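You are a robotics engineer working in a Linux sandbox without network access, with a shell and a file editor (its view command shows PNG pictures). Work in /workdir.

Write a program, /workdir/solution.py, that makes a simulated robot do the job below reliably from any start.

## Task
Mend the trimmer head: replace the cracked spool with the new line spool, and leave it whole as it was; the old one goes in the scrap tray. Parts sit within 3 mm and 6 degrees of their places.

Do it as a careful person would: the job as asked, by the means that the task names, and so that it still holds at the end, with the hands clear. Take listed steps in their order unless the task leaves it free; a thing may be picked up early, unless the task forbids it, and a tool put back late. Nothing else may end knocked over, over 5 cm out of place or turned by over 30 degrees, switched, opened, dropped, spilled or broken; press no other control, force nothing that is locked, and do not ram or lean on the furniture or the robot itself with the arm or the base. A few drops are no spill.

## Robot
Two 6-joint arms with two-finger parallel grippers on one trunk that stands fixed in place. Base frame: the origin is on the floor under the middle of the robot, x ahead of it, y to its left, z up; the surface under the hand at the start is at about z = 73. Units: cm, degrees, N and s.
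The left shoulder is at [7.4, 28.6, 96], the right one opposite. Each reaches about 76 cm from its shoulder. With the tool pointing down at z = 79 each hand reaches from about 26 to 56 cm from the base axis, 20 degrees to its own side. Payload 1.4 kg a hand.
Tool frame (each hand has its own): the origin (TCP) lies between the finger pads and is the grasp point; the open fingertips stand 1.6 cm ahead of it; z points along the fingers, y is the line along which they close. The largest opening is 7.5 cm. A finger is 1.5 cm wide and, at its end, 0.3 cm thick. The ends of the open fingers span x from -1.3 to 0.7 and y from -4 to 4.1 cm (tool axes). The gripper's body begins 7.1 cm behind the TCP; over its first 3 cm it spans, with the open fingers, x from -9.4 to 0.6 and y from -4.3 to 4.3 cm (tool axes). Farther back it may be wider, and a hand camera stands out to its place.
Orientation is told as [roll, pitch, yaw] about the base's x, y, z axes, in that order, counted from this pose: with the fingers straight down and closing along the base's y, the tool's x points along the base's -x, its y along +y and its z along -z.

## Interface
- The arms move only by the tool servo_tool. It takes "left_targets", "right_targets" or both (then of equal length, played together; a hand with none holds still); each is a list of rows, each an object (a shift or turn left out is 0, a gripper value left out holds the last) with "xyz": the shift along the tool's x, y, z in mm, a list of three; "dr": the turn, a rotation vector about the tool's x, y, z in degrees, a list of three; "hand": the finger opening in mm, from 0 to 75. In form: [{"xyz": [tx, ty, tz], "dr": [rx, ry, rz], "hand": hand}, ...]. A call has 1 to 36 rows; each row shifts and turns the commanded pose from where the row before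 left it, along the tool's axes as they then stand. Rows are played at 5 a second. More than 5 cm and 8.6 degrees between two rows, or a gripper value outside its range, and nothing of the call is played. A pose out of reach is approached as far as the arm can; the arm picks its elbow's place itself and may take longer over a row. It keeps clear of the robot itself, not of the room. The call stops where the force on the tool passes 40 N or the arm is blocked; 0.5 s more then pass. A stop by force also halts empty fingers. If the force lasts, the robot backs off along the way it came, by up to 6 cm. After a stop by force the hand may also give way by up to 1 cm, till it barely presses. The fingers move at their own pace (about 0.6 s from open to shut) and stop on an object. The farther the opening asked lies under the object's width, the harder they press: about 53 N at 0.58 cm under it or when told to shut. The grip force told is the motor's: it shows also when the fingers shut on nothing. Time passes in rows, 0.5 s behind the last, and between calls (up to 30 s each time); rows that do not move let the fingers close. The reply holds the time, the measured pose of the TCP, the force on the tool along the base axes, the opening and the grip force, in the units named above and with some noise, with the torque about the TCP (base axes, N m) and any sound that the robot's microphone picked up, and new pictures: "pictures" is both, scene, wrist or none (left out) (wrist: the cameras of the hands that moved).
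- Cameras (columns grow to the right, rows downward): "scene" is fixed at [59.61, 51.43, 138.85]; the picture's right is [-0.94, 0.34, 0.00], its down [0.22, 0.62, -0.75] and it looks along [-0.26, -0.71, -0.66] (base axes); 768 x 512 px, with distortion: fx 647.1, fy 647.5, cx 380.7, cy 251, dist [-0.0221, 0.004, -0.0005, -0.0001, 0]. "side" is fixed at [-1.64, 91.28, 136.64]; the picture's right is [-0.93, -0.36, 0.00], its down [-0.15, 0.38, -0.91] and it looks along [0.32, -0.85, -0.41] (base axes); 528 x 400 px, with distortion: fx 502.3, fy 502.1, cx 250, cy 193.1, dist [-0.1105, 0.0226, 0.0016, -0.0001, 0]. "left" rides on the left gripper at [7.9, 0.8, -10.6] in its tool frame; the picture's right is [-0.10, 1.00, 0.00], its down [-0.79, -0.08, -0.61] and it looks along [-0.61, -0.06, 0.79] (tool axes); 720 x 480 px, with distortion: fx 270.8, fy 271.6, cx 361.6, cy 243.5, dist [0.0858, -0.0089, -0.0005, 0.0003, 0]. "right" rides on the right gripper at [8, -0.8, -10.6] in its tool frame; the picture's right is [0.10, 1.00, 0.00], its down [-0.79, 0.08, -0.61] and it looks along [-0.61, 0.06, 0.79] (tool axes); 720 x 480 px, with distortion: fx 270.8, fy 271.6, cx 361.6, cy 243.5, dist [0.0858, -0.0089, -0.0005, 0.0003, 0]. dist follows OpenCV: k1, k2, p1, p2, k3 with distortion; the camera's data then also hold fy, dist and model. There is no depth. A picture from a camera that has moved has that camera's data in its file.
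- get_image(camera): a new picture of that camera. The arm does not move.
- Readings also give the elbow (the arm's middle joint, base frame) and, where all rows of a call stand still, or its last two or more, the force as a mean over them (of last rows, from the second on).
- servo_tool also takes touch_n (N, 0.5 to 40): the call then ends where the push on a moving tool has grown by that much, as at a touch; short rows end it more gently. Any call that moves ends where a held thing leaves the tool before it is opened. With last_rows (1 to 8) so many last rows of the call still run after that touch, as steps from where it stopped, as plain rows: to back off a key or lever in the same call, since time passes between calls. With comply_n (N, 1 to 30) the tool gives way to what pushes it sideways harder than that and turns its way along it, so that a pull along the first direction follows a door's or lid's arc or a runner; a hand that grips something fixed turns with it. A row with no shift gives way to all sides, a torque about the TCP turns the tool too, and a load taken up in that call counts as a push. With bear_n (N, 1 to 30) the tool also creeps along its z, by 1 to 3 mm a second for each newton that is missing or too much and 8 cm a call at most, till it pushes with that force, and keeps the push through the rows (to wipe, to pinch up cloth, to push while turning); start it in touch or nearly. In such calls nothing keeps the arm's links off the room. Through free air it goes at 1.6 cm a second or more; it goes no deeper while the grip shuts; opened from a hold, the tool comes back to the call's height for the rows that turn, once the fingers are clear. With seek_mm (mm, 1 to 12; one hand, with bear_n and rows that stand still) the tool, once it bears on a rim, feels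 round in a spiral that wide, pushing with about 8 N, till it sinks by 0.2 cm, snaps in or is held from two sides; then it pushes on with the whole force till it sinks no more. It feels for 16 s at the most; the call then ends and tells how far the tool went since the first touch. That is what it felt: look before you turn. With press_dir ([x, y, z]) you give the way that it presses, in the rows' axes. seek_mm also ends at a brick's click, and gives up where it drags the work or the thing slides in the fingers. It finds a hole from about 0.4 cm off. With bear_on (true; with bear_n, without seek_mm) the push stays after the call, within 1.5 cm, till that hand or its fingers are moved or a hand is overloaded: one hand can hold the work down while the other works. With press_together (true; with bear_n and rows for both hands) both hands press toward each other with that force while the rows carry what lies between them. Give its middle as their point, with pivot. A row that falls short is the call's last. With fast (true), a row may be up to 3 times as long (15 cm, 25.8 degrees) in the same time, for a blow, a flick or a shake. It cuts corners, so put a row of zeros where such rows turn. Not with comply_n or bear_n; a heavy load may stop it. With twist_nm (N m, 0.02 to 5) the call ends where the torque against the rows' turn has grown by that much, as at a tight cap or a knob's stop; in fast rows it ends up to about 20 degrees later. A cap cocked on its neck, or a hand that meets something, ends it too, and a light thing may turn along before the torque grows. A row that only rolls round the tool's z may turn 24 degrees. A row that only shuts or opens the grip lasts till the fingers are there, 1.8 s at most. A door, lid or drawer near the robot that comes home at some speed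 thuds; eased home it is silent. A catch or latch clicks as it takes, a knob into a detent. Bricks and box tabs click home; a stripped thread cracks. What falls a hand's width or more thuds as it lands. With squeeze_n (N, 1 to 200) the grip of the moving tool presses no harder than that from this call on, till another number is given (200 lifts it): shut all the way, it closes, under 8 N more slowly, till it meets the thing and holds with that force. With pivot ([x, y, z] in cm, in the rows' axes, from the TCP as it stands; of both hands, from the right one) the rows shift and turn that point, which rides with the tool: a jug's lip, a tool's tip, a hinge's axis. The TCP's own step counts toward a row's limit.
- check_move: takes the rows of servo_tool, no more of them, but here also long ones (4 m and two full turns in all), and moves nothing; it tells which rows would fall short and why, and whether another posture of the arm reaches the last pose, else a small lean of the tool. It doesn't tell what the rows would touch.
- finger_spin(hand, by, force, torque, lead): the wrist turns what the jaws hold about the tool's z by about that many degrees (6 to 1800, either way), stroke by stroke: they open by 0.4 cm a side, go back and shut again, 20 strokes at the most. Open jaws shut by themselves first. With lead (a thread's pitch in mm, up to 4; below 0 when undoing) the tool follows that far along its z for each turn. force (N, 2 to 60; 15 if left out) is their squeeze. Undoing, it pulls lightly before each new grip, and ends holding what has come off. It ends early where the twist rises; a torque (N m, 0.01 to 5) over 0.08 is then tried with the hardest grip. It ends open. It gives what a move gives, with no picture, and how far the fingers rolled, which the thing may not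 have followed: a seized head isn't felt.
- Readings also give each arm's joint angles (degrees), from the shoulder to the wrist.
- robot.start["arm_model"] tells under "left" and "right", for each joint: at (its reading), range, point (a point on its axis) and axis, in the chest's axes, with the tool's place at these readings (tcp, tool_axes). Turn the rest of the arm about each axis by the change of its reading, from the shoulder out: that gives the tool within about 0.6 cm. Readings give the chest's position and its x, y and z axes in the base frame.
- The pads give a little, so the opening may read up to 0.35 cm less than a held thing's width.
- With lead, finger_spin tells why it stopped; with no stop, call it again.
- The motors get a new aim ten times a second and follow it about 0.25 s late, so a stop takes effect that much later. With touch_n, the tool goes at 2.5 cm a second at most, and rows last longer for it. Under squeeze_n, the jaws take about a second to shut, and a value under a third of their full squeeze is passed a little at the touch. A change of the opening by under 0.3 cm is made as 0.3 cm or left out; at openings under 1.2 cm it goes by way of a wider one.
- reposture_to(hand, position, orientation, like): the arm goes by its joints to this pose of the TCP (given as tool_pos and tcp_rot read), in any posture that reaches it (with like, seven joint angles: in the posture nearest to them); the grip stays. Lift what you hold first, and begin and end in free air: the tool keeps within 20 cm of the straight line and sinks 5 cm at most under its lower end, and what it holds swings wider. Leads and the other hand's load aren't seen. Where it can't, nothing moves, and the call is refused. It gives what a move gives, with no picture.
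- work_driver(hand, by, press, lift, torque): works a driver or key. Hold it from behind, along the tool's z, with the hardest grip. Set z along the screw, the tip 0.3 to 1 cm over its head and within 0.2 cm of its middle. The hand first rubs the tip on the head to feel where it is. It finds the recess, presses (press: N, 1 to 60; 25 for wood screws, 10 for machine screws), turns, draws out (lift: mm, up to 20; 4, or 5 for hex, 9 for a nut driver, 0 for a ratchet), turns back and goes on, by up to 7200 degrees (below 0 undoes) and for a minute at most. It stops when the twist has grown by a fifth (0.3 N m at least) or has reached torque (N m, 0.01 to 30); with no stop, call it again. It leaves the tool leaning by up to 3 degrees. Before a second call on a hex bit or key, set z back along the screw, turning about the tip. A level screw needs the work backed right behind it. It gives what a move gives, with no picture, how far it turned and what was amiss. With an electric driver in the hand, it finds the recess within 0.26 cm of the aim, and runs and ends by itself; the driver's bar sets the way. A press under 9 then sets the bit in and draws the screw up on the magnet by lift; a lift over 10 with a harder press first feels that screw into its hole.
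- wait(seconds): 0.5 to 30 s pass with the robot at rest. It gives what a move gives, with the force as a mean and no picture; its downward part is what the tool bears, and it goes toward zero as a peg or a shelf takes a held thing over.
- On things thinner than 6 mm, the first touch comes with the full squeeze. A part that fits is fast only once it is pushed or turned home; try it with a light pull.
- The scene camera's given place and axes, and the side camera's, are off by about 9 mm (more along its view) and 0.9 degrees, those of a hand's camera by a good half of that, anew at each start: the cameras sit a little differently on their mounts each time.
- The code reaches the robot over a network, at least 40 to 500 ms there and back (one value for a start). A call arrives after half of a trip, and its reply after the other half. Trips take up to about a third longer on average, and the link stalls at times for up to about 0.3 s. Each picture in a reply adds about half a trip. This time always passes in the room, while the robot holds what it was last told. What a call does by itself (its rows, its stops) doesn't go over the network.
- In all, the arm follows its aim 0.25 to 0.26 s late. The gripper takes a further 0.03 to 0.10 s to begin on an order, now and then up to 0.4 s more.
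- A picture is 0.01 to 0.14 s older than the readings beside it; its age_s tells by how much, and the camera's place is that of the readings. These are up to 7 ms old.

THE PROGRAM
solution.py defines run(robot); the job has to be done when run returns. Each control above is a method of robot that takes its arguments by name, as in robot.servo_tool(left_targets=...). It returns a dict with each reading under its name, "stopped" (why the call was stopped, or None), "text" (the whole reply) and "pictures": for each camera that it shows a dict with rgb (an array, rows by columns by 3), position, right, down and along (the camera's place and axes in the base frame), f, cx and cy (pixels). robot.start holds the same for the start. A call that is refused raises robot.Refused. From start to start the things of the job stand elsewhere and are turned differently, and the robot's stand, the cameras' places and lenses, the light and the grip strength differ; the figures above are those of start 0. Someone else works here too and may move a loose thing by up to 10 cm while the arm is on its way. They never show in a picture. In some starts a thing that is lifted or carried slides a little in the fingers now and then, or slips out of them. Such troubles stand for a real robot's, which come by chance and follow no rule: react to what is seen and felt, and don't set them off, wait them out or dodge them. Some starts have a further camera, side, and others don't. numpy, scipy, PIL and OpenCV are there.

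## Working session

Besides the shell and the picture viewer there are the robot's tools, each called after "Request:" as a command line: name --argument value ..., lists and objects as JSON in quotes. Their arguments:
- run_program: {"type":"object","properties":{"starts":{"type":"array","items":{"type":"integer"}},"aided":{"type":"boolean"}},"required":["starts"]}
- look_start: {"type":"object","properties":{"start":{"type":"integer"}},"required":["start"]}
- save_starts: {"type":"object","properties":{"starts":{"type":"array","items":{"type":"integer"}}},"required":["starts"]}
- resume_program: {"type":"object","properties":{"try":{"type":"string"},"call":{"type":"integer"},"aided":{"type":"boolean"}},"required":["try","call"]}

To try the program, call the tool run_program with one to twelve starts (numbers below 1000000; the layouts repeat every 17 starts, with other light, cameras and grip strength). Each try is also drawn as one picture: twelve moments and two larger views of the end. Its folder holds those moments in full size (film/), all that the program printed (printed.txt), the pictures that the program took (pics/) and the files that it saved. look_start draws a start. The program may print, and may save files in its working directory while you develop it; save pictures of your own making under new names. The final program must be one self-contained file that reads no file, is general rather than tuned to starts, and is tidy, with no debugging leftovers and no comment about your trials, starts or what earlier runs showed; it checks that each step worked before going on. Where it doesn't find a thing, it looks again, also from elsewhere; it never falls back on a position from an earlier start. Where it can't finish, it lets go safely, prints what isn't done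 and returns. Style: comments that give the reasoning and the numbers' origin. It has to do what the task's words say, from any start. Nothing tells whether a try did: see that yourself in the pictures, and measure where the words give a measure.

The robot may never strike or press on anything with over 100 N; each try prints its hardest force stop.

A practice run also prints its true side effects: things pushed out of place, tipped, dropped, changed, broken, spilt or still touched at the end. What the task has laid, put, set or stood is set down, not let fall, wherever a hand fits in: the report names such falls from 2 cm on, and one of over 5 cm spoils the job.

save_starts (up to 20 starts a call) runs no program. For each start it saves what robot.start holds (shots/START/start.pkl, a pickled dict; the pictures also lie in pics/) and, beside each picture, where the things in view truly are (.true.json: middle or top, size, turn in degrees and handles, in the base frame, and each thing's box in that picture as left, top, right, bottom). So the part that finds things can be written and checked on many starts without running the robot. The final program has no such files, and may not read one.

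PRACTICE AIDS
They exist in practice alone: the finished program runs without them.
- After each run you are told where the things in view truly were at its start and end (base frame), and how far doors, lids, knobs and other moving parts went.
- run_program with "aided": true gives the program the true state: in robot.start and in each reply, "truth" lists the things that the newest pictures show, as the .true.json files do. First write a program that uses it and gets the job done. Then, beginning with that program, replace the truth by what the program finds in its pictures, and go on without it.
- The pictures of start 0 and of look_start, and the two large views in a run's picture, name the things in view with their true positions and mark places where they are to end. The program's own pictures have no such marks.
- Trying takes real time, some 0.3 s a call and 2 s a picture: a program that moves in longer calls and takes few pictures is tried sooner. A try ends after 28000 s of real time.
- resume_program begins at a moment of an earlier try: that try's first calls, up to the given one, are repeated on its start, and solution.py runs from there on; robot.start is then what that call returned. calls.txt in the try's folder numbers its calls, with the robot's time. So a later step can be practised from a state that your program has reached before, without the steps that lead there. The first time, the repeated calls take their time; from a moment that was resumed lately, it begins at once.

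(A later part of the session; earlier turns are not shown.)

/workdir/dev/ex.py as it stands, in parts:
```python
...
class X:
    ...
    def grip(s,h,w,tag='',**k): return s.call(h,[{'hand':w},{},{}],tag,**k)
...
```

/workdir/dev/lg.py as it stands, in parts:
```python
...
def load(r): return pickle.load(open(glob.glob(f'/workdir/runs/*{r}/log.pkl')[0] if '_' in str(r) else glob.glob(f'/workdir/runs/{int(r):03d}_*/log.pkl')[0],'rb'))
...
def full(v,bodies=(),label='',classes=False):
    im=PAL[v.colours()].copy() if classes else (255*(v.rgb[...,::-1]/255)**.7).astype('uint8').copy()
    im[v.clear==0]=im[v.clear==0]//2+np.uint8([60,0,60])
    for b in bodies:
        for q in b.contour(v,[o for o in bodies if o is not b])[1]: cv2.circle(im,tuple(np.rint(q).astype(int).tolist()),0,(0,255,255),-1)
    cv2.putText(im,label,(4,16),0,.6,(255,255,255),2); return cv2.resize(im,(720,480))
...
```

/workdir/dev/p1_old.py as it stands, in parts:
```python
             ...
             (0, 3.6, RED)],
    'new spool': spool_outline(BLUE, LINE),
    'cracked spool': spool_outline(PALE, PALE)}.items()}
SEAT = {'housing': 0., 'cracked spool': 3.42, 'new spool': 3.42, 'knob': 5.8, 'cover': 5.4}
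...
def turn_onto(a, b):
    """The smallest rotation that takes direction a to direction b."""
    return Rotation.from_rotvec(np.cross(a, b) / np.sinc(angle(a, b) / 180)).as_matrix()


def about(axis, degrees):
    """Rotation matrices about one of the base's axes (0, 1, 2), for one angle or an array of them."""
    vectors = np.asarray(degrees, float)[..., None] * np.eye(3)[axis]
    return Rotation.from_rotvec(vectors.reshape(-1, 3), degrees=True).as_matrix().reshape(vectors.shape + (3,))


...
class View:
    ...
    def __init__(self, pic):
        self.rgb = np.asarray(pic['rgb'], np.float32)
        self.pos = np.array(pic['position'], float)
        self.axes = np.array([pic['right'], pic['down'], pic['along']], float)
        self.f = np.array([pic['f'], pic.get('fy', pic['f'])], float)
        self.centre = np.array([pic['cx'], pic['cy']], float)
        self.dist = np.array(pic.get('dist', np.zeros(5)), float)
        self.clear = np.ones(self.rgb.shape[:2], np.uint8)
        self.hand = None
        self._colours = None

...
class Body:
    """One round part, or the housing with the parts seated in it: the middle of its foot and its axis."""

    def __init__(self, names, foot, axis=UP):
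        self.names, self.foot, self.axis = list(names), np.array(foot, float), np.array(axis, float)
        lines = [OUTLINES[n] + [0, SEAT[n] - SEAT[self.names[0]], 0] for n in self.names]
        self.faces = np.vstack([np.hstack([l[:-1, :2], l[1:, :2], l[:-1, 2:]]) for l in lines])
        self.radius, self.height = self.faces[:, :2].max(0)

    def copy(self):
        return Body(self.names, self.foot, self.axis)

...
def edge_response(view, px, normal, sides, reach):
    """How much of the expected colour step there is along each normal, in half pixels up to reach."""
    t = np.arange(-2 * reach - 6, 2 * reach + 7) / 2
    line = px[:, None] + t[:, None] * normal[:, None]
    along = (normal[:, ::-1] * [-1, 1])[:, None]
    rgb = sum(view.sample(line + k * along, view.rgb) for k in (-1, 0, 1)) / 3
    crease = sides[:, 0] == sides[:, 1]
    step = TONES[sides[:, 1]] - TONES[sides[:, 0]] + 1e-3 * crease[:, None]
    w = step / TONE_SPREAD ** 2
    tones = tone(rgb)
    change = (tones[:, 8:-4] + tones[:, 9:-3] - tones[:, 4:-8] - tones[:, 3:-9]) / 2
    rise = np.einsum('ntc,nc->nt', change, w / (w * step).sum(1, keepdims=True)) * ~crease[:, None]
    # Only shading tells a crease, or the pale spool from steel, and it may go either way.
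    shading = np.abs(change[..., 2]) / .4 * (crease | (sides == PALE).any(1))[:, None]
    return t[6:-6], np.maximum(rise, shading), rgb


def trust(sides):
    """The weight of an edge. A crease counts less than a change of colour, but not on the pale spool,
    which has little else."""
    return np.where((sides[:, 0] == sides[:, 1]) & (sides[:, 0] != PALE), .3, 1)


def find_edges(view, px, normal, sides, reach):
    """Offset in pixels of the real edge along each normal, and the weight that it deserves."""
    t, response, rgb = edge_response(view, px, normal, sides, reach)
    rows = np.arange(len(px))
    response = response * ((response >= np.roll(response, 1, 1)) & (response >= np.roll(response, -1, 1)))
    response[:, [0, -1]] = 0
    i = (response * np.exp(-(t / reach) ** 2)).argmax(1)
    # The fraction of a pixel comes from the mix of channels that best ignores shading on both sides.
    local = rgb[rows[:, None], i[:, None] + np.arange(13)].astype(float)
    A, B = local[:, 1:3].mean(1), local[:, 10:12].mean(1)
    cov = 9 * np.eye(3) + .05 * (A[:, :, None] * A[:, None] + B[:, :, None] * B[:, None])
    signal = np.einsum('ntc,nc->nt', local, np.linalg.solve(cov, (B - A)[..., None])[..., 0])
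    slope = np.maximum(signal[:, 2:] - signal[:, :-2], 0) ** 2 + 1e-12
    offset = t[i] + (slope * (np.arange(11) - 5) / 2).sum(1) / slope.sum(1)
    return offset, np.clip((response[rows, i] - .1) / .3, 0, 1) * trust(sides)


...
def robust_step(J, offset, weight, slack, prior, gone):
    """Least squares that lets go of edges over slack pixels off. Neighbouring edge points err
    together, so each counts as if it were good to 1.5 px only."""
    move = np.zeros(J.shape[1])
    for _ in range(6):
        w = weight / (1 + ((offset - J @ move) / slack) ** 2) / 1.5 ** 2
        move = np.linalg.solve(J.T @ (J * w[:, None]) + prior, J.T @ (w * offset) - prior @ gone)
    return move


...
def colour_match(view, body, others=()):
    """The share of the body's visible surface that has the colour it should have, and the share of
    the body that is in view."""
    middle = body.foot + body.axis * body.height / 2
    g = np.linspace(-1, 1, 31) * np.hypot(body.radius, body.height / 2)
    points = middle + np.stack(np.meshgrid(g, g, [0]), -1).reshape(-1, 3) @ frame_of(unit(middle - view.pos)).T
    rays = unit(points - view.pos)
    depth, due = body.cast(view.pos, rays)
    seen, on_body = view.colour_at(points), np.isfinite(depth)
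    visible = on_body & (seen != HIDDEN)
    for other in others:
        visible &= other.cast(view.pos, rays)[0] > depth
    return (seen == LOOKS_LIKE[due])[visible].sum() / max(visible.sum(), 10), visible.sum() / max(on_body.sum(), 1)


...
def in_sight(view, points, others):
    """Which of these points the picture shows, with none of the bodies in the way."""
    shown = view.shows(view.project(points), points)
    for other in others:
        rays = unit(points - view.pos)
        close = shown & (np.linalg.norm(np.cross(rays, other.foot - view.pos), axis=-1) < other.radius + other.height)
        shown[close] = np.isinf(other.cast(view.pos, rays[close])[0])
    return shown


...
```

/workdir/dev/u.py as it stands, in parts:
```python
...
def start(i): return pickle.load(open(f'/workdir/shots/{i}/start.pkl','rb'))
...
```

View /tmp/a.png

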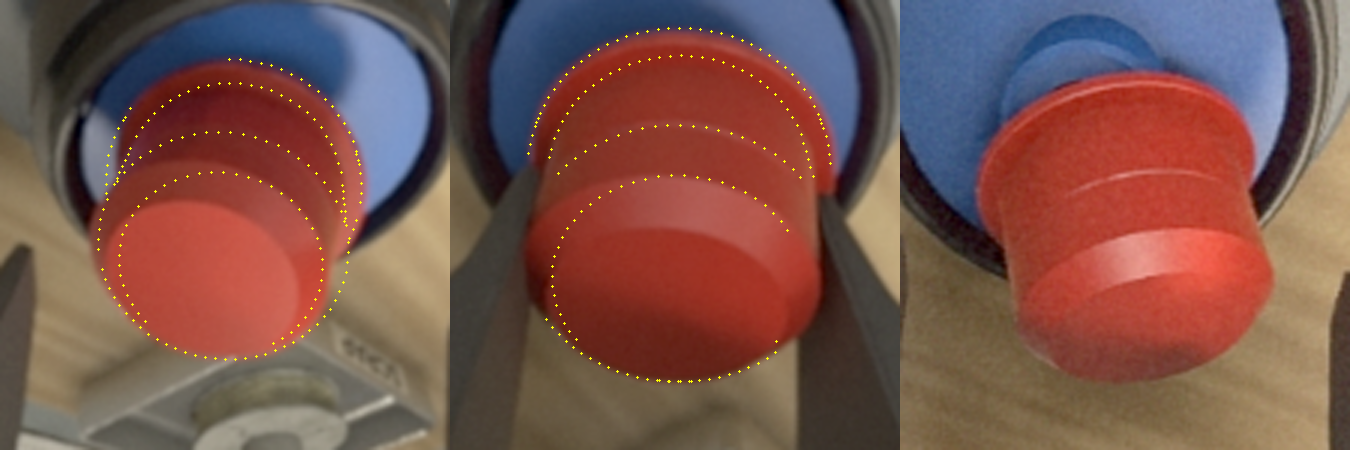

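```bash
cd /workdir/dev && cp p1_vision.py p1_old.py && cat > p1_vision.py <<'EOF'
"""Mends a line trimmer's head: swaps its cracked spool for the new one and puts it together again.

The head is a stack, as its leaflet shows: housing, spool, bump knob and a cover that snaps on. Cover and knob
are parked on the board, the cracked spool is set into the scrap tray, then new spool, knob and cover go in,
and the cover is pressed home and tried with a light pull.

The arms' readings are off by millimetres and degrees, which is more than the parts' play. All parts are round,
so their outlines are fitted to the hand cameras' pictures instead. A held part and the housing are fitted in
the same picture, so that the errors of arm and camera drop out of the distance between them.

Each step is chosen from the state that was last seen. A slip or a moved thing thus needs no plan of its own:
the robot looks again and goes on from there. Units are cm, degrees and N.
"""
from contextlib import suppress

import cv2
import numpy as np
from scipy.spatial.transform import Rotation, Slerp

# ---------------------------------------------------------------- the things

UP = np.array([0., 0., 1.])
BOARD_Z = 74.2  # the bench at about 73 plus the 1.2 cm board; each hand refines it from what stands there
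TRAY_HALF = np.array([7.5, 6.25])  # the tray measures 15 x 12.5 x 2.8, with its floor 0.4 over the board
TRAY_RIM, TRAY_FLOOR = 2.8, .4
# The slab that carries the arms, measured in the pictures. It hides the near ground and is not to be hit.
SLAB_LOW, SLAB_HIGH = np.array([-7.5, -44., 83.5]), np.array([16.5, 44., 88.])

# A tone is (log red/green, log green/blue, log brightness): light and colour cast only shift it. TONES gives
# each material as the cameras show it, less the board's wood. Shadows make brightness the least sure of the three.
WOOD, GREEN, RED, BLUE, LINE, PALE, GREY, BLACK, STEEL, FINGER, HIDDEN = range(11)
TONES = np.array([[0, 0, 0], [-.35, .03, -.15], [.7, -.2, -.2], [-.55, -.7, -.2], [.6, .35, -.45],
                  [-.17, -.22, .2], [-.2, -.33, -.3], [-.16, -.25, -1.], [-.18, -.25, .2], [0, 0, -.7]])
TONE_SPREAD = np.array([.08, .08, .4])
BOARD_TONE = np.array([.23, .39])  # the wood's own two colour ratios; a camera's cast shifts them by about 0.1
LOOKS_LIKE = np.array([WOOD, GREEN, RED, BLUE, RED, GREY, GREY, GREY, GREY])  # each material's colour class


def spool_outline(body, line):
    """Two flanges with the wound line between them, and the hub on top."""
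    return [(.94, 0, body), (4, 0, body), (4, .35, body), (3.8, .35, line), (3.8, 2.1, body), (4, 2.1, body),
            (4, 2.37, body), (1.57, 2.37, body), (1.57, 4.1, body), (.94, 4.1, body), (.94, 0, body)]


# Each part's section, measured in close pictures: (radius, height, material from here to the next corner).
OUTLINES = {name: np.array(line, float) for name, line in {
    'housing': [(0, 0, GREY), (6.8, 0, GREY), (6.8, 1.36, GREY), (6.55, 1.67, GREY), (2, 1.67, BLACK),
                (2, 3.02, BLACK), (5.05, 3.02, BLACK), (5.05, 5.3, BLACK), (4.6, 5.3, BLACK), (4.6, 6.4, BLACK),
                (4.4, 6.4, BLACK), (4.4, 3.35, BLACK), (.83, 3.35, BLACK), (.83, 5.95, STEEL), (0, 5.95, STEEL)],
    'cover': [(4.8, 0, GREEN), (5.1, 0, GREEN), (5.1, 1.12, GREEN), (4.95, 1.33, GREEN), (2.88, 1.33, GREEN),
              (2.88, 2.7, GREEN), (2.47, 2.7, GREEN), (2.47, 1.1, GREEN), (4.8, 1.1, GREEN), (4.8, 0, GREEN)],
    'knob': [(0, 0, RED), (2.8, 0, RED), (2.8, .2, RED), (2.4, .2, RED), (2.4, 3.04, RED), (1.9, 3.6, RED),
             (0, 3.6, RED)],
    'new spool': spool_outline(BLUE, LINE),
    'cracked spool': spool_outline(PALE, PALE)}.items()}
# The height of each part's foot over the housing's when it sits in its place.
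SEAT = {'housing': 0., 'cracked spool': 3.42, 'new spool': 3.42, 'knob': 5.8, 'cover': 5.4}
# Colours, radius and height of the widest face, by which each part is first spotted.
DISCS = {'housing': ((GREY, BLUE, RED), 6.8, 1.), 'cover': ((GREEN,), 5.1, .9), 'knob': ((RED,), 2.8, 1.6),
         'new spool': ((BLUE,), 4., 2.4), 'cracked spool': ((GREY,), 4., 2.4)}

# A finger's silhouette as the hand's camera sees it (tool axes, y counted from the pad), scaled to the
# gripper's data: 1.5 cm wide, with its tip 1.6 cm ahead of the TCP.
FINGERTIP = np.array([(-1.03, 0, 1.), (-.8, 0, 1.18), (-.61, 0, 1.42), (-.33, 0, 1.54), (-.04, 0, 1.6),
                      (.33, 0, 1.54), (.66, .02, 1.5), (.66, .24, 1.48), (.63, .31, 1.3), (.62, .37, 1.07),
                      (.63, .45, .52), (.64, .53, .03), (.61, .62, -.36), (.6, .7, -.8), (.6, .81, -1.21)])
FINGER_ROOT = np.array([(.65, .9, -1.5), (-3.4, 0, -1.5), (.65, 0, -1.5), (.65, 3.5, -4.8), (-9.4, 0, -6.5),
                        (.65, 3.5, -7), (-4, 0, -7)])


# ---------------------------------------------------------------- geometry

def unit(v):
    return v / np.linalg.norm(v, axis=-1, keepdims=True)


def angle(a, b):
    return np.degrees(np.arccos(np.clip(a @ b, -1, 1)))


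def apart(a, b):
    """Distance on the level, whatever the heights."""
    return np.linalg.norm(a[..., :2] - b[..., :2], axis=-1)


def turn_onto(a, b):
    """The smallest rotation that takes direction a to direction b."""
    return Rotation.from_rotvec(np.cross(a, b) / np.sinc(angle(a, b) / 180)).as_matrix()


def about(axis, degrees):
    """Rotation matrices about one of the base's axes (0, 1, 2), for one angle or an array of them."""
    vectors = np.asarray(degrees, float)[..., None] * np.eye(3)[axis]
    return Rotation.from_rotvec(vectors.reshape(-1, 3), degrees=True).as_matrix().reshape(vectors.shape + (3,))


def frame_of(axis):
    """Some right-handed frame with this axis as its z."""
    x = unit(np.cross([0., 1., 0.] if abs(axis[1]) < .9 else [1., 0., 0.], axis))
    return np.column_stack([x, np.cross(axis, x), axis])


def ring(middle, radius, count):
    a = np.linspace(0, 2 * np.pi, count, endpoint=False)
    return middle + radius * np.column_stack([np.cos(a), np.sin(a), 0 * a])


def level_grid(step):
    """Points of all the ground that the arms can reach, as rows along y and columns along x."""
    return np.stack(np.meshgrid(np.arange(-15, 80, step), np.arange(-70, 75, step)), -1)


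def at_height(xy, z):
    xy = np.asarray(xy, float)[..., :2]
    return np.concatenate([xy, np.full(xy.shape[:-1] + (1,), float(z))], -1)


def from_slab(points):
    return apart(points, points[..., :2].clip(SLAB_LOW[:2], SLAB_HIGH[:2]))


# ---------------------------------------------------------------- seeing

def tone(rgb):
    log = np.log(rgb + 8.)  # the 8 keeps the grain of dark pixels from swinging the ratios
    return np.stack([log[..., 0] - log[..., 1], log[..., 1] - log[..., 2], np.log(rgb.mean(-1) + 8.)], -1)


class View:
    """A picture with its camera model. hand is the Hand that took it, or None for a fixed camera."""

    def __init__(self, pic, hand=None):
        self.hand = hand
        self.rgb = np.asarray(pic['rgb'], np.float32)
        self.pos = np.array(pic['position'], float)
        self.axes = np.array([pic['right'], pic['down'], pic['along']], float)
        self.f = np.array([pic['f'], pic.get('fy', pic['f'])], float)
        self.centre = np.array([pic['cx'], pic['cy']], float)
        self.dist = np.array(pic.get('dist', np.zeros(5)), float)
        self.clear = np.ones(self.rgb.shape[:2], np.uint8)
        self._colours = None

    def swing(self, turn, pivot):
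        self.pos, self.axes = pivot + turn @ (self.pos - pivot), self.axes @ turn.T

    def _warp(self, q):
        """OpenCV's distortion. The radius is capped just beyond the corners, lest far points fold back in."""
        k1, k2, p1, p2, k3 = self.dist
        x, y = q[..., 0], q[..., 1]
        r = np.minimum(x * x + y * y, 3.)
        g = 1 + r * (k1 + r * (k2 + r * k3))
        return np.stack([x * g + 2 * p1 * x * y + p2 * (r + 2 * x * x),
                         y * g + p1 * (r + 2 * y * y) + 2 * p2 * x * y], -1)

    def project(self, points):
        c = (points - self.pos) @ self.axes.T
        return self._warp(c[..., :2] / np.maximum(c[..., 2:], 1e-3)) * self.f + self.centre

    def rays(self, px):
        seen = (px - self.centre) / self.f
        q = seen.copy()
        for _ in range(8):
            q += .85 * (seen - self._warp(q))
        return unit(np.concatenate([q, np.ones_like(q[..., :1])], -1) @ self.axes)

    def sample(self, px, image):
        px = np.clip(px, -9, 9999).astype(np.float32)
        return cv2.remap(image, px[..., 0], px[..., 1], cv2.INTER_LINEAR)

    def pixel(self, px, image):
        h, w = self.clear.shape
        i = np.rint(np.clip(px, 0, [w - 1, h - 1])).astype(int)
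        return image[i[..., 1], i[..., 0]]

    def shows(self, px, points):
        """Which points lie in the picture, neither behind the fingers nor behind the slab."""
        ray = points - self.pos + 1e-9
        near, far = (SLAB_LOW - 1 - self.pos) / ray, (SLAB_HIGH + [1, 1, 0] - self.pos) / ray
        enter, leave = np.minimum(near, far).max(-1), np.maximum(near, far).min(-1)
        inside = (px > 2).all(-1) & (px < np.array(self.clear.shape[::-1]) - 3).all(-1)
        return inside & (self.pixel(px, self.clear) > 0) & ~((enter < leave) & (enter < 1) & (leave > 0))

    def hide_fingers(self, tcp, R, opening):
        """Masks both fingers, and all below the row where the gripper's own parts begin to fill the picture."""
        for side in (1, -1):
            for shape in (np.vstack([FINGERTIP, FINGER_ROOT[:3]]), FINGER_ROOT):
                px = self.project(tcp + (shape + [0, opening / 2, 0]) * [1, side, 1] @ R.T)
                cv2.fillConvexPoly(self.clear, cv2.convexHull(np.rint(px).astype(np.int32)), 0)
        self.clear[int(self.project(tcp + R @ [.65, 0, -4.])[1]):] = 0
        self.clear = cv2.erode(self.clear, np.ones((5, 5), np.uint8))

    def board_tone(self, tones):
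        """The commonest colour of the ground in front of the robot among those near BOARD_TONE. The bench is
        greyer and other wood is redder, each by 0.2 or more."""
        ground = at_height(level_grid(1.5)[15:-8, 12:52], BOARD_Z)
        px = self.project(ground)
        t = self.pixel(px, tones)[self.shows(px, ground)]
        t = np.vstack([t[t[:, 2] > np.log(40), :2], BOARD_TONE])  # darker pixels have no telling colour
        some = t[::len(t) // 300 + 1]
        crowd = (np.linalg.norm(some[:, None] - some, axis=-1) < .05).sum(1)
        wood = some[(crowd * np.exp(-(np.linalg.norm(some - BOARD_TONE, axis=1) / .12) ** 2)).argmax()]
        return np.median(t[np.linalg.norm(t - wood, axis=1) < .07], 0)

    def colours(self):
        """Each pixel's colour class, judged against the board so that the camera's cast drops out.
        The borders lie between the materials' TONES."""
        if self._colours is None:
            tones = tone(cv2.GaussianBlur(self.rgb, (0, 0), 1.2))
            u, v = np.moveaxis(tones[..., :2] - self.board_tone(tones), -1, 0)
            warmth, redness = u + v, u - .6 * v
            self._colours = np.select(
                [(warmth < -.75) & (redness < .3), (redness > .27) & (warmth > -.3),
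                 (redness < -.17) & (warmth > -.55), (warmth > -.17) & (np.abs(redness) < .12)],
                [BLUE, RED, GREEN, WOOD], GREY)
        return self._colours

    def colour_at(self, points):
        px = self.project(points)
        return np.where(self.shows(px, points), self.pixel(px, self.colours()), HIDDEN)


class Body:
    """One round part, or the housing with the parts seated in it: the middle of its foot and its axis."""

    def __init__(self, names, foot, axis=UP):
        self.names, self.foot, self.axis = list(names), np.array(foot, float), np.array(axis, float)
        self.name = self.names[0]
        lines = [OUTLINES[n] + [0, SEAT[n] - SEAT[self.name], 0] for n in self.names]
        self.faces = np.vstack([np.hstack([line[:-1, :2], line[1:, :2], line[:-1, 2:]]) for line in lines])
        self.radius, self.height = self.faces[:, :2].max(0)

    def cast(self, origin, rays):
        """Distance and material at which each ray first meets a face. Every face is taken as a cone."""
        F = frame_of(self.axis)
        o, d = (origin - self.foot) @ F, (rays @ F)[..., None, :]
        r0, z0, r1, z1, material = self.faces.T
        z1 = np.where(np.abs(z1 - z0) < 1e-3, z0 + 1e-3, z1)
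        k = (r1 - r0) / (z1 - z0)
        m, n = r0 + k * (o[2] - z0), k * d[..., 2]
        a = d[..., 0] ** 2 + d[..., 1] ** 2 - n * n + 1e-12
        b = o[0] * d[..., 0] + o[1] * d[..., 1] - m * n
        disc = b * b - a * (o[0] ** 2 + o[1] ** 2 - m * m)
        root, best = np.sqrt(np.maximum(disc, 0)), np.full(a.shape, np.inf)
        for t in ((-b - root) / a, (-b + root) / a):
            s = (o[2] + t * d[..., 2] - z0) / (z1 - z0)
            best = np.minimum(best, np.where((disc > 0) & (t > 0) & (s >= 0) & (s <= 1), t, np.inf))
        depth = best.min(-1)
        return depth, np.where(np.isfinite(depth), material[best.argmin(-1)], WOOD).astype(int)

    def contour(self, view, others):
        """The visible edges: points, their pixels and normals, and the material due on either side."""
        F = frame_of(self.axis)
        o = (view.pos - self.foot) @ F
        scale, off_axis = view.f[0] / np.linalg.norm(o), np.hypot(*o[:2])
        points, tangents = [], []
        for r, z, r1, z1, _ in self.faces:
            if r > 0:  # each corner of the section is a circle, sampled about every 3 pixels
                circle = ring(0, 1, int(np.clip(2 * r * scale, 24, 120)))
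                points.append(r * circle + z * UP)
                tangents.append(np.cross(UP, circle))
            if r == r1 and abs(z1 - z) > .9 and off_axis > r:  # a wall shows two straight flanks
                h = np.linspace(z, z1, int(3 * abs(z1 - z)) + 2)[1:-1]
                for a in np.arctan2(o[1], o[0]) + np.array([-1, 1]) * np.arccos(r / off_axis):
                    points.append([r * np.cos(a), r * np.sin(a), 0] + h[:, None] * UP)
                    tangents.append(np.tile(UP, (len(h), 1)))
        X = np.vstack(points) @ F.T + self.foot
        px = view.project(X)
        normal = unit(view.project(X + .01 * np.vstack(tangents) @ F.T) - px + 1e-9)[:, ::-1] * [1, -1]
        spots = px[:, None] + np.array([-2.5, -.15, .15, 2.5])[:, None] * normal[:, None]
        rays = view.rays(np.clip(spots, -50, 2 * view.centre + 50))
        rays = np.concatenate([rays, unit(X - view.pos)[:, None]], 1)
        depth, material = self.cast(view.pos, rays)
        for other in others:
            d, m = other.cast(view.pos, rays)
            depth, material = np.minimum(depth, d), np.where(d < depth, m, material)
        # An edge is of use if nothing hides it and no other change of material lies within the lens's blur.
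        keep = (depth[:, 4] > np.linalg.norm(X - view.pos, axis=1) - .04) & view.shows(spots, X[:, None]).all(1)
        keep &= (material[:, 0] == material[:, 1]) & (material[:, 2] == material[:, 3])
        return X[keep], px[keep], normal[keep], material[keep][:, 1:3]


def edge_response(view, px, normal, sides, reach):
    """How much of the expected step in tone there is along each normal, in half pixels up to reach."""
    t = np.arange(-2 * reach - 6, 2 * reach + 7) / 2
    line = px[:, None] + t[:, None] * normal[:, None]
    along = (normal[:, ::-1] * [-1, 1])[:, None]
    rgb = sum(view.sample(line + k * along, view.rgb) for k in (-1, 0, 1)) / 3
    crease = sides[:, 0] == sides[:, 1]
    step = TONES[sides[:, 1]] - TONES[sides[:, 0]] + 1e-3 * crease[:, None]
    w = step / TONE_SPREAD ** 2
    tones = tone(rgb)
    change = (tones[:, 8:-4] + tones[:, 9:-3] - tones[:, 4:-8] - tones[:, 3:-9]) / 2
    rise = np.einsum('ntc,nc->nt', change, w / (w * step).sum(1, keepdims=True)) * ~crease[:, None]
    # Only shading tells a crease, or the pale spool from steel, and it may go either way.
    shading = np.abs(change[..., 2]) / TONE_SPREAD[2] * (crease | (sides == PALE).any(1))[:, None]
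    # Glare bleaches a colour, but leaves it brighter than the black housing.
    glare = .4 * change[..., 2] * np.diff(-1. * (sides == BLACK))
    return t[6:-6], np.maximum.reduce([rise, shading, glare]), rgb


def trust(sides):
    """The weight of an edge. A crease counts less than a change of colour, but not on the pale spool,
    which has little else."""
    return np.where((sides[:, 0] == sides[:, 1]) & (sides[:, 0] != PALE), .3, 1)


def find_edges(view, px, normal, sides, reach):
    """Offset in pixels of the real edge along each normal, and the weight that it deserves."""
    t, response, rgb = edge_response(view, px, normal, sides, reach)
    rows = np.arange(len(px))
    response = response * ((response >= np.roll(response, 1, 1)) & (response >= np.roll(response, -1, 1)))
    response[:, [0, -1]] = 0
    i = (response * np.exp(-(t / reach) ** 2)).argmax(1)
    # The fraction of a pixel comes from the mix of channels that best ignores shading on both sides.
    local = rgb[rows[:, None], i[:, None] + np.arange(13)].astype(float)
    A, B = local[:, 1:3].mean(1), local[:, 10:12].mean(1)
    cov = 9 * np.eye(3) + .05 * (A[:, :, None] * A[:, None] + B[:, :, None] * B[:, None])
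    signal = np.einsum('ntc,nc->nt', local, np.linalg.solve(cov, (B - A)[..., None])[..., 0])
    slope = np.maximum(signal[:, 2:] - signal[:, :-2], 0) ** 2 + 1e-12
    offset = t[i] + (slope * (np.arange(11) - 5) / 2).sum(1) / slope.sum(1)
    # A tenth of the expected step may be grain; four tenths is a sure edge.
    return offset, np.clip((response[rows, i] - .1) / .3, 0, 1) * trust(sides)


def edge_jacobian(view, X, px, normal, moves):
    """How many pixels each edge point goes along its normal for a unit of each move."""
    return np.column_stack([((view.project(X + 1e-3 * m) - px) * normal).sum(1) / 1e-3 for m in moves])


def robust_step(J, offset, weight, slack, prior, gone):
    """Least squares that lets go of edges over slack pixels off. Neighbouring edge points err
    together, so each counts as if it were good to 1.5 px only."""
    move = np.zeros(J.shape[1])
    for _ in range(6):
        w = weight / (1 + ((offset - J @ move) / slack) ** 2) / 1.5 ** 2
        move = np.linalg.solve(J.T @ (J * w[:, None]) + prior, J.T @ (w * offset) - prior @ gone)
    return move


def slide(view, body, others, reach):
    """Shifts the body by up to reach pixels, and nearer or farther, to where its outline meets the most edges."""
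    X, px, normal, sides = body.contour(view, others)
    if len(X) < 20:
        return
    t, response, _ = edge_response(view, px, normal, sides, 2 * reach)
    response = np.minimum(response, .7) * trust(sides)[:, None]
    sight = X.mean(0) - view.pos
    across = np.arange(-reach, reach + .1) / view.f[0]
    grid = np.stack(np.meshgrid(across, across, np.linspace(-.006, .006, 7) * reach), -1).reshape(-1, 3)
    grid = grid @ frame_of(unit(sight)).T * np.linalg.norm(sight)
    shift = grid @ edge_jacobian(view, X, px, normal, np.eye(3)).T
    i = np.clip(np.rint(2 * (shift - t[0])), 0, len(t) - 1).astype(int)
    body.foot = body.foot + grid[response[np.arange(len(X)), i].sum(1).argmax()]


def fit(view, body, others, shift, tilt, reach):
    """Moves the body onto its edges in the picture. shift (cm), tilt (degrees) and reach (pixels) say how far
    off it may be. Returns the share of its outline that was found within a pixel: over 0.6 for a right fit in
    fair light, and under 0.5 for a wrong one."""
    prior = np.diag(1 / np.r_[np.broadcast_to(shift, 3), np.radians([tilt, tilt])] ** 2)
    foot, axis = body.foot.copy(), body.axis.copy()
    slide(view, body, others, reach)
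    for span, slack in ((5, 2.), (4, 1.2), (3, .8), (2, .5), (2, .5)):
        X, px, normal, sides = body.contour(view, others)
        if len(X) < 20:
            return 0.
        offset, weight = find_edges(view, px, normal, sides, span)
        F = frame_of(body.axis)[:, :2]
        J = edge_jacobian(view, X, px, normal, [*np.eye(3), *(np.cross(e, X - body.foot) for e in F.T)])
        gone = np.r_[body.foot - foot, np.cross(axis, body.axis) @ F]
        move = robust_step(J, offset, weight, slack, prior, gone)
        body.foot = body.foot + move[:3]
        body.axis = Rotation.from_rotvec(F @ move[3:]).apply(body.axis)
    border = trust(sides) == 1
    return ((weight > .3) & (np.abs(offset - J @ move) < 1))[border].sum() / max(border.sum(), 40)


def colour_match(view, body, others):
    """The share of the body's visible surface that has the colour it should have, and the share of
    the body that is in view."""
    middle = body.foot + body.axis * body.height / 2
    g = np.linspace(-1, 1, 31) * np.hypot(body.radius, body.height / 2)
    points = middle + np.stack(np.meshgrid(g, g, [0]), -1).reshape(-1, 3) @ frame_of(unit(middle - view.pos)).T
    rays = unit(points - view.pos)
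    depth, due = body.cast(view.pos, rays)
    seen, on_body = view.colour_at(points), np.isfinite(depth)
    visible = on_body & (seen != HIDDEN)
    for other in others:
        visible &= other.cast(view.pos, rays)[0] > depth
    right = (seen == LOOKS_LIKE[due]) & visible
    return right.sum() / max(visible.sum(), 10), visible.sum() / max(on_body.sum(), 1)


def total(image, kernel):
    """The sum under the kernel, at each place of the image."""
    return cv2.filter2D(image.astype(np.float32), -1, kernel.astype(np.float32), borderType=cv2.BORDER_CONSTANT)


def in_sight(view, points, others):
    """Which of these points the picture shows, with none of the bodies in the way."""
    shown = view.shows(view.project(points), points)
    rays = unit(points - view.pos)
    for other in others:
        miss = np.linalg.norm(np.cross(rays, other.foot - view.pos), axis=-1)
        close = shown & (miss < other.radius + other.height)
        shown[close] = np.isinf(other.cast(view.pos, rays[close])[0])
    return shown


def likely_places(view, names, z, others):
    """The feet of up to three discs of the right colour and size, for a body that stands at z.
    The picture is laid flat at the height of the body's widest face, where that face is a circle."""
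    colours, radius, height = DISCS[names[0]]
    widest = radius
    if names[1:] and names[-1] == 'cover':  # the closed head is told by its top, which has the plainer colours
        colours, radius, height = (GREEN, RED), DISCS['cover'][1], SEAT['cover'] + 1.3
    step = .4
    grid = level_grid(step)
    points = at_height(grid, z + height)
    shown = in_sight(view, points, others)
    seen = np.where(shown, view.colour_at(points), HIDDEN)

    def share(mask, inner, outer):
        r = np.hypot(*np.meshgrid(*[np.arange(-outer // step, outer // step + 1) * step] * 2))
        kernel = (r >= inner) & (r <= outer)
        return total(mask, kernel) / np.maximum(total(shown, kernel), .35 * kernel.sum())

    # The colour should fill the disc and end at its edge. Wood round it tells it from the leaflet's drawings.
    mine = np.isin(seen, colours)
    inside = share(mine, 0, radius)
    score = inside - share(mine, radius + .2, radius + 1.7) + .5 * share(seen == WOOD, widest + .5, widest + 3.5)
    score[inside < .4] = 0
    places = []
    while len(places) < 3 and score.max() > .5:
        xy = grid.reshape(-1, 2)[score.argmax()]
        places.append(at_height(xy, z))
        score[apart(grid, xy) < radius / 2] = 0
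    return places


def find_tray(view, z, others):
    """(score, middle, yaw) of the best rim-sized rectangle with edges all round, wood beside it and none in it.
    Bare steel has no colour of its own, so this goes by shape, in the picture laid flat at the rim's height."""
    step = .45
    grid = level_grid(step)
    rim = at_height(grid, z + TRAY_RIM)
    shown = in_sight(view, rim, others)
    wood = (view.colour_at(rim) == WOOD) & shown
    light = view.sample(view.project(rim), cv2.GaussianBlur(tone(view.rgb)[..., 2], (0, 0), .8))
    slope = np.stack(np.gradient(light)[::-1], -1)
    offsets = np.stack(np.meshgrid(*[np.arange(-26, 27) * step] * 2), -1)

    def share(count, kernel):
        return count / np.maximum(total(shown, kernel), .6 * kernel.sum())

    def best_at(yaw):
        axes = about(2, yaw)[:2, :2]
        q = np.abs(offsets @ axes) - TRAY_HALF
        d = q.max(-1)
        line = (np.abs(d + .1) < step / 2) & (q.min(-1) < -1.3)  # the rim without its rounded corners
        across, on_rim = np.abs(slope @ axes), 0
        for k in (0, 1):  # an edge counts if brightness changes by 5 % across this side and little along it
            edge = cv2.dilate(((across[..., k] - 2 * across[..., 1 - k]) / .05).clip(0, 1), np.ones((2, 2)))
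            on_rim = on_rim + total(edge * shown, line & (q.argmax(-1) == k))
        # The tray may stand at the board's corner, so wood is asked for beside one long and one short side only.
        beside = [(d > 0) & (d < 1.2) & (q[..., k] < -1.3) for k in (0, 1)]
        on_board = np.minimum(*[share(total(wood, strip), strip) for strip in beside]).clip(0, .6) / .6
        score = share(on_rim, line) * np.sqrt(on_board) - 4 * total(wood, d < -.3) / (d < -.3).sum()
        return score.max(), grid.reshape(-1, 2)[score.argmax()], yaw

    coarse = max((best_at(yaw) for yaw in range(-90, 90, 6)), key=lambda found: found[0])
    return max((coarse, best_at(coarse[2] - 2), best_at(coarse[2] + 2)), key=lambda found: found[0])


def finger_shift(view, tcp, R, opening):
    """Where the fingertips show in the picture against where they should (tool axes), and the share of their
    outline that was found. This is the error of the camera's mount as far as it bears on a grip."""
    k = np.arange(0, len(FINGERTIP) - 1, 1 / 3) + 1 / 6
    along = np.diff(FINGERTIP, axis=0)[k.astype(int)]
    points = FINGERTIP[k.astype(int)] + (k % 1)[:, None] * along + [0, opening / 2, 0]
    points, along = np.vstack([points, points * [1, -1, 1]]) @ R.T, np.vstack([along, along * [-1, 1, -1]]) @ R.T
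    roll = np.cross(view.axes[2], points)
    sides = np.tile([FINGER, WOOD], (len(points), 1))

    def outline(shift):
        X = tcp + points + shift[:3] + shift[3] * roll
        px = view.project(X)
        return X, px, unit(view.project(X + .01 * along) - px)[:, ::-1] * [1, -1]

    # The mount is off by about 5 mm and half a degree, so a search over 2 cm covers it.
    light = cv2.GaussianBlur(tone(view.rgb)[..., 2], (0, 0), .8)
    across = np.arange(-2, 2.01, .1)
    grid = np.stack(np.meshgrid(across, across, np.arange(-2, 2.1, .25)), -1).reshape(-1, 3) @ view.axes
    px, normal = view.project(tcp + points[::2] + grid[:, None]), outline(np.zeros(4))[2][::2]
    contrast = view.sample(px + 1.5 * normal, light) - view.sample(px - 1.5 * normal, light)
    shift = np.r_[grid[np.clip(contrast, -.1, .3).mean(1).argmax()], 0]
    for span, slack in ((4, 1.5), (3, .8), (2, .5), (2, .5)):
        X, px, normal = outline(shift)
        offset, weight = find_edges(view, px, normal, sides, span)
        J = edge_jacobian(view, X, px, normal, [*np.eye(3), roll])
        move = robust_step(J, offset, weight, slack, np.diag([1, 1, 1, 1e4]), shift)
        shift = shift + move
    return shift[:3] @ R, np.mean((weight > .3) & (np.abs(offset - J @ move) < .8))
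EOF
cp p2_hand.py p2_old.py && cat > p2_hand.py <<'EOF'


# ---------------------------------------------------------------- one arm

DOWN = np.diag([-1., 1., -1.])  # the tool's axes at roll, pitch and yaw 0
# The arm's build, from robot.start['arm_model']: the wrist in tool axes, the shoulder as (radius, height) from
# the arm's upright axis, the links' lengths, and how far the wrist may bend and twist.
WRIST = np.array([-4.3, 0., -16.65])
SHOULDER, UPPER_ARM, FOREARM, LAST_LINK = (2., 96.), 26.4, 25.2, 7.4
MOST_BEND, MOST_TWIST = 102., 95.

PAD = 1.  # a part is held this far ahead of the TCP, as neck and hub are only 1.4 and 1.7 cm high
# Per part: the height of the grip over its foot (cover's neck, knob's wall, spool's hub), its width there, and
# the opening to come in with. That leaves about 1 cm a side, and at a hub it stays inside the housing's rim.
GRIPS = {'cover': (2.18, 5.72, 7.5), 'knob': (1.6, 4.75, 7.2),
         'new spool': (3.22, 3.13, 5.6), 'cracked spool': (3.22, 3.13, 5.6)}
WIDE_OPEN = 7.5


class Setback(Exception):
    """A step did not go as planned; the job goes on from what a new look shows."""


class Slip(Setback):
    """The fingers have lost their part."""

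    def __init__(self, part):
        super().__init__(f'the {part.name} slipped from the fingers')
        self.part = part


class GiveUp(Exception):
    """The job cannot be finished."""


class Hand:
    """One arm with its gripper and camera."""

    def __init__(self, robot, side):
        self.robot, self.side = robot, side
        self.base = np.array(robot.start['arm_model'][side]['point'][0][:2])
        self.level, self.levelled = np.eye(3), False  # the tool's true tilt against its reading
        self.floor = BOARD_Z  # the board's height as this arm reads it
        self.mount, self.mount_score = np.zeros(3), 0.
        self.held = None  # the part in the fingers, in tool axes
        self.gripped_as = None  # the tool's orientation when it took the part
        self.resting = False
        self.read(robot.start)

    def read(self, reply):
        self.tcp = np.array(reply[self.side + '_tool_pos'], float)
        self.reading = Rotation.from_euler('xyz', reply[self.side + '_tcp_rot'], degrees=True).as_matrix() @ DOWN
        self.opening = reply[self.side + '_opening']
        self.force = np.array(reply[self.side + '_contact_force'], float)

    def bearing(self, point):
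        """The direction of a point from the arm's upright axis."""
        return np.degrees(np.arctan2(point[..., 1] - self.base[1], point[..., 0] - self.base[0]))

    def around(self, bearing, radius, z):
        return at_height(self.base, z) + radius * about(2, bearing)[:, 0]

    def correction(self, tcp):
        """The tilt's error lies in the joints beyond the first, so it swings round with the arm."""
        turn = about(2, self.bearing(tcp))
        return turn @ self.level @ turn.T

    @property
    def R(self):
        """The tool's true axes, as well as they are known."""
        return self.correction(self.tcp) @ self.reading

    def twist(self, tcp, R):
        """The tool's yaw against the arm's bearing."""
        return (np.degrees(np.arctan2(-R[..., 0, 1], R[..., 1, 1])) - self.bearing(tcp) + 180) % 360 - 180

    def reaches(self, tcp, R, spare):
        """Whether the arm would get to these poses even if they lay spare cm farther out. Seen from the side
        it is a plane chain of three links, the last of which leans as the tool does."""
        wrist = tcp + R @ WRIST
        out = wrist[..., :2] - self.base
        pitch = np.arctan2((R[..., :2, 2] * unit(out)).sum(-1), -R[..., 2, 2])
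        r = np.linalg.norm(out, axis=-1) + spare - SHOULDER[0] - LAST_LINK * np.sin(pitch)
        z = wrist[..., 2] - SHOULDER[1] + LAST_LINK * np.cos(pitch)
        d = np.hypot(r, z)
        cosine = (d * d + FOREARM ** 2 - UPPER_ARM ** 2) / (2 * d * FOREARM)
        bend = 180 - np.degrees(pitch + np.arctan2(r, z) + np.arccos(np.clip(cosine, -1, 1)))
        return (d > 15) & (d < UPPER_ARM + FOREARM) & (bend < MOST_BEND) & (abs(self.twist(wrist, R)) < MOST_TWIST)

    @staticmethod
    def outline(opening):
        """Corners of the fingers, the gripper's body and the camera (tool axes), from the gripper's data."""
        w = opening / 2
        half = np.array([(0, w + .3, 1.3), (.6, w + 1, -1.5), (-3.4, w + .5, -1.5), (.6, w + 3.3, -5),
                         (-5, w + 2, -5), (-9.4, 4.3, -6.5), (-9.4, 0, -6.5),
                         (6, 2.5, -8.8), (10, 2.5, -8.8), (10, 2.5, -12.5)])
        return np.vstack([half, half * [1, -1, 1]])

    def hold(self, body):
        self.held = Body(body.names, (body.foot - self.tcp) @ self.R, body.axis @ self.R)

    def carried(self):
        """The held part in the base frame."""
        return Body(self.held.names, self.tcp + self.R @ self.held.foot, self.R @ self.held.axis)

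    def upright(self, turn):
        """The orientation that holds the load upright, turned by so much since the grip."""
        return about(2, turn) @ turn_onto(self.gripped_as @ self.held.axis, UP) @ self.gripped_as

    def view(self):
        """A picture of the hand's camera, its pose mended by what is known of the hand's errors."""
        view = View(self.robot.get_image(camera=self.side)['pictures'][self.side], self)
        # The dark fingers show badly against some grounds, so the mount is measured anew till they show well.
        if self.opening > 7 and self.mount_score < .75:
            shift, score = finger_shift(view, self.tcp, self.reading, self.opening)
            if score > self.mount_score:
                self.mount, self.mount_score = shift, score
        view.pos -= self.reading @ self.mount
        view.swing(self.correction(self.tcp), self.tcp)
        view.hide_fingers(self.tcp, self.R, self.opening)
        return view

    def level_by(self, view, body):
        """Takes a body that stands upright as the plumb line for the hand and for this picture."""
        swing, turn = turn_onto(body.axis, UP), about(2, self.bearing(self.tcp))
        self.level, self.levelled = turn.T @ swing @ turn @ self.level, True
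        view.swing(swing, self.tcp)
        body.foot, body.axis = self.tcp + swing @ (body.foot - self.tcp), UP

    def play(self, rows, **options):
        """Plays rows. True if they ended at the touch that was asked for."""
        try:
            reply = self.robot.servo_tool(**{self.side + '_targets': rows}, **options)
        except self.robot.Refused as refusal:
            raise Setback(f'a move was refused: {refusal}') from refusal
        self.read(reply)
        self.resting = False
        stopped = reply['stopped'] or ''
        # The pads give by 0.35 cm at most, so fingers that are 0.6 cm closer than the part is wide are empty.
        if self.held and ('left the tool' in stopped or self.opening < GRIPS[self.held.name][1] - .6):
            part, self.held = self.carried(), None
            raise Slip(part)
        if stopped and not ('touch_n' in options and 'as much as was asked' in stopped):
            raise Setback(stopped)
        return bool(stopped)

    def follow(self, poses, step=3.):
        """Goes through true poses in rows of step cm and 6 degrees at most; a row's limits are 5 and 8.6."""
        rows, tcp, R = [], self.tcp, self.reading
        for goal, axes in poses:
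            turn = Rotation.from_matrix(R.T @ self.correction(goal).T @ axes).as_rotvec(degrees=True)
            n = int(max(np.linalg.norm(goal - tcp) / step, np.linalg.norm(turn) / 6)) + 1
            for _ in range(n):
                rows.append({'xyz': (10 * (goal - tcp) @ R / n).tolist(), 'dr': (turn / n).tolist()})
                R = R @ Rotation.from_rotvec(turn / n, degrees=True).as_matrix()
            tcp = goal
        rows.append({})  # a still row lets the arm catch up before a picture is taken
        for i in range(0, len(rows), 36):
            self.play(rows[i:i + 36])
        if np.linalg.norm(self.tcp - tcp) > 3:  # the soft joints account for 1 cm or so
            raise Setback(f'the {self.side} hand fell short of its aim')

    def move(self, tcp, R, step=1.):
        self.follow([(tcp, R)], step)

    def bring_foot(self, foot, turn, step=1.):
        """Moves straight till the load stands upright with its foot there."""
        R = self.upright(turn)
        self.move(foot - R @ self.held.foot, R, step)

    def shift(self, dz, step=.25, **options):
        """Straight up or down with no correction sideways, so that a guided part is not forced."""
        n = min(int(abs(dz) / step) + 1, 36)
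        return self.play([{'xyz': (10 * dz * self.reading[2] / n).tolist()}] * n, **options)

    def lower(self, depth, force=6):
        """Down by depth at most. True if something bears the hand or its load. 6 N is just over what the
        joints' friction adds to the reading on a slow, straight way."""
        return self.shift(-depth, touch_n=force)

    def close(self, squeeze):
        self.play([{'hand': 0}] + [{}] * 3, squeeze_n=squeeze)

    def open(self, width):
        self.held = None
        if abs(self.opening - width) > .3:  # the gripper makes no smaller change
            self.play([{'hand': 10 * width}, {}])

    def arc(self, tcp, R, bulge):
        """Poses on the way to (tcp, R) round the arm's own axis, which keeps them all in reach."""
        ends = np.array([(self.bearing(p), apart(p, self.base), p[2]) for p in (self.tcp, tcp)])
        turns = Rotation.from_matrix(about(2, -ends[:, 0]) @ np.array([self.R, R]))
        s = np.linspace(0, 1, int(np.linalg.norm(tcp - self.tcp) / 2.4) + 2)
        way = ends[0] + s[:, None] * (ends[1] - ends[0])
        way[:, 1] += bulge * np.sin(np.pi * s)
        return np.array([self.around(*p) for p in way]), about(2, way[:, 0]) @ Slerp([0, 1], turns)(s).as_matrix()
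EOF
```

```text
(no output)
```

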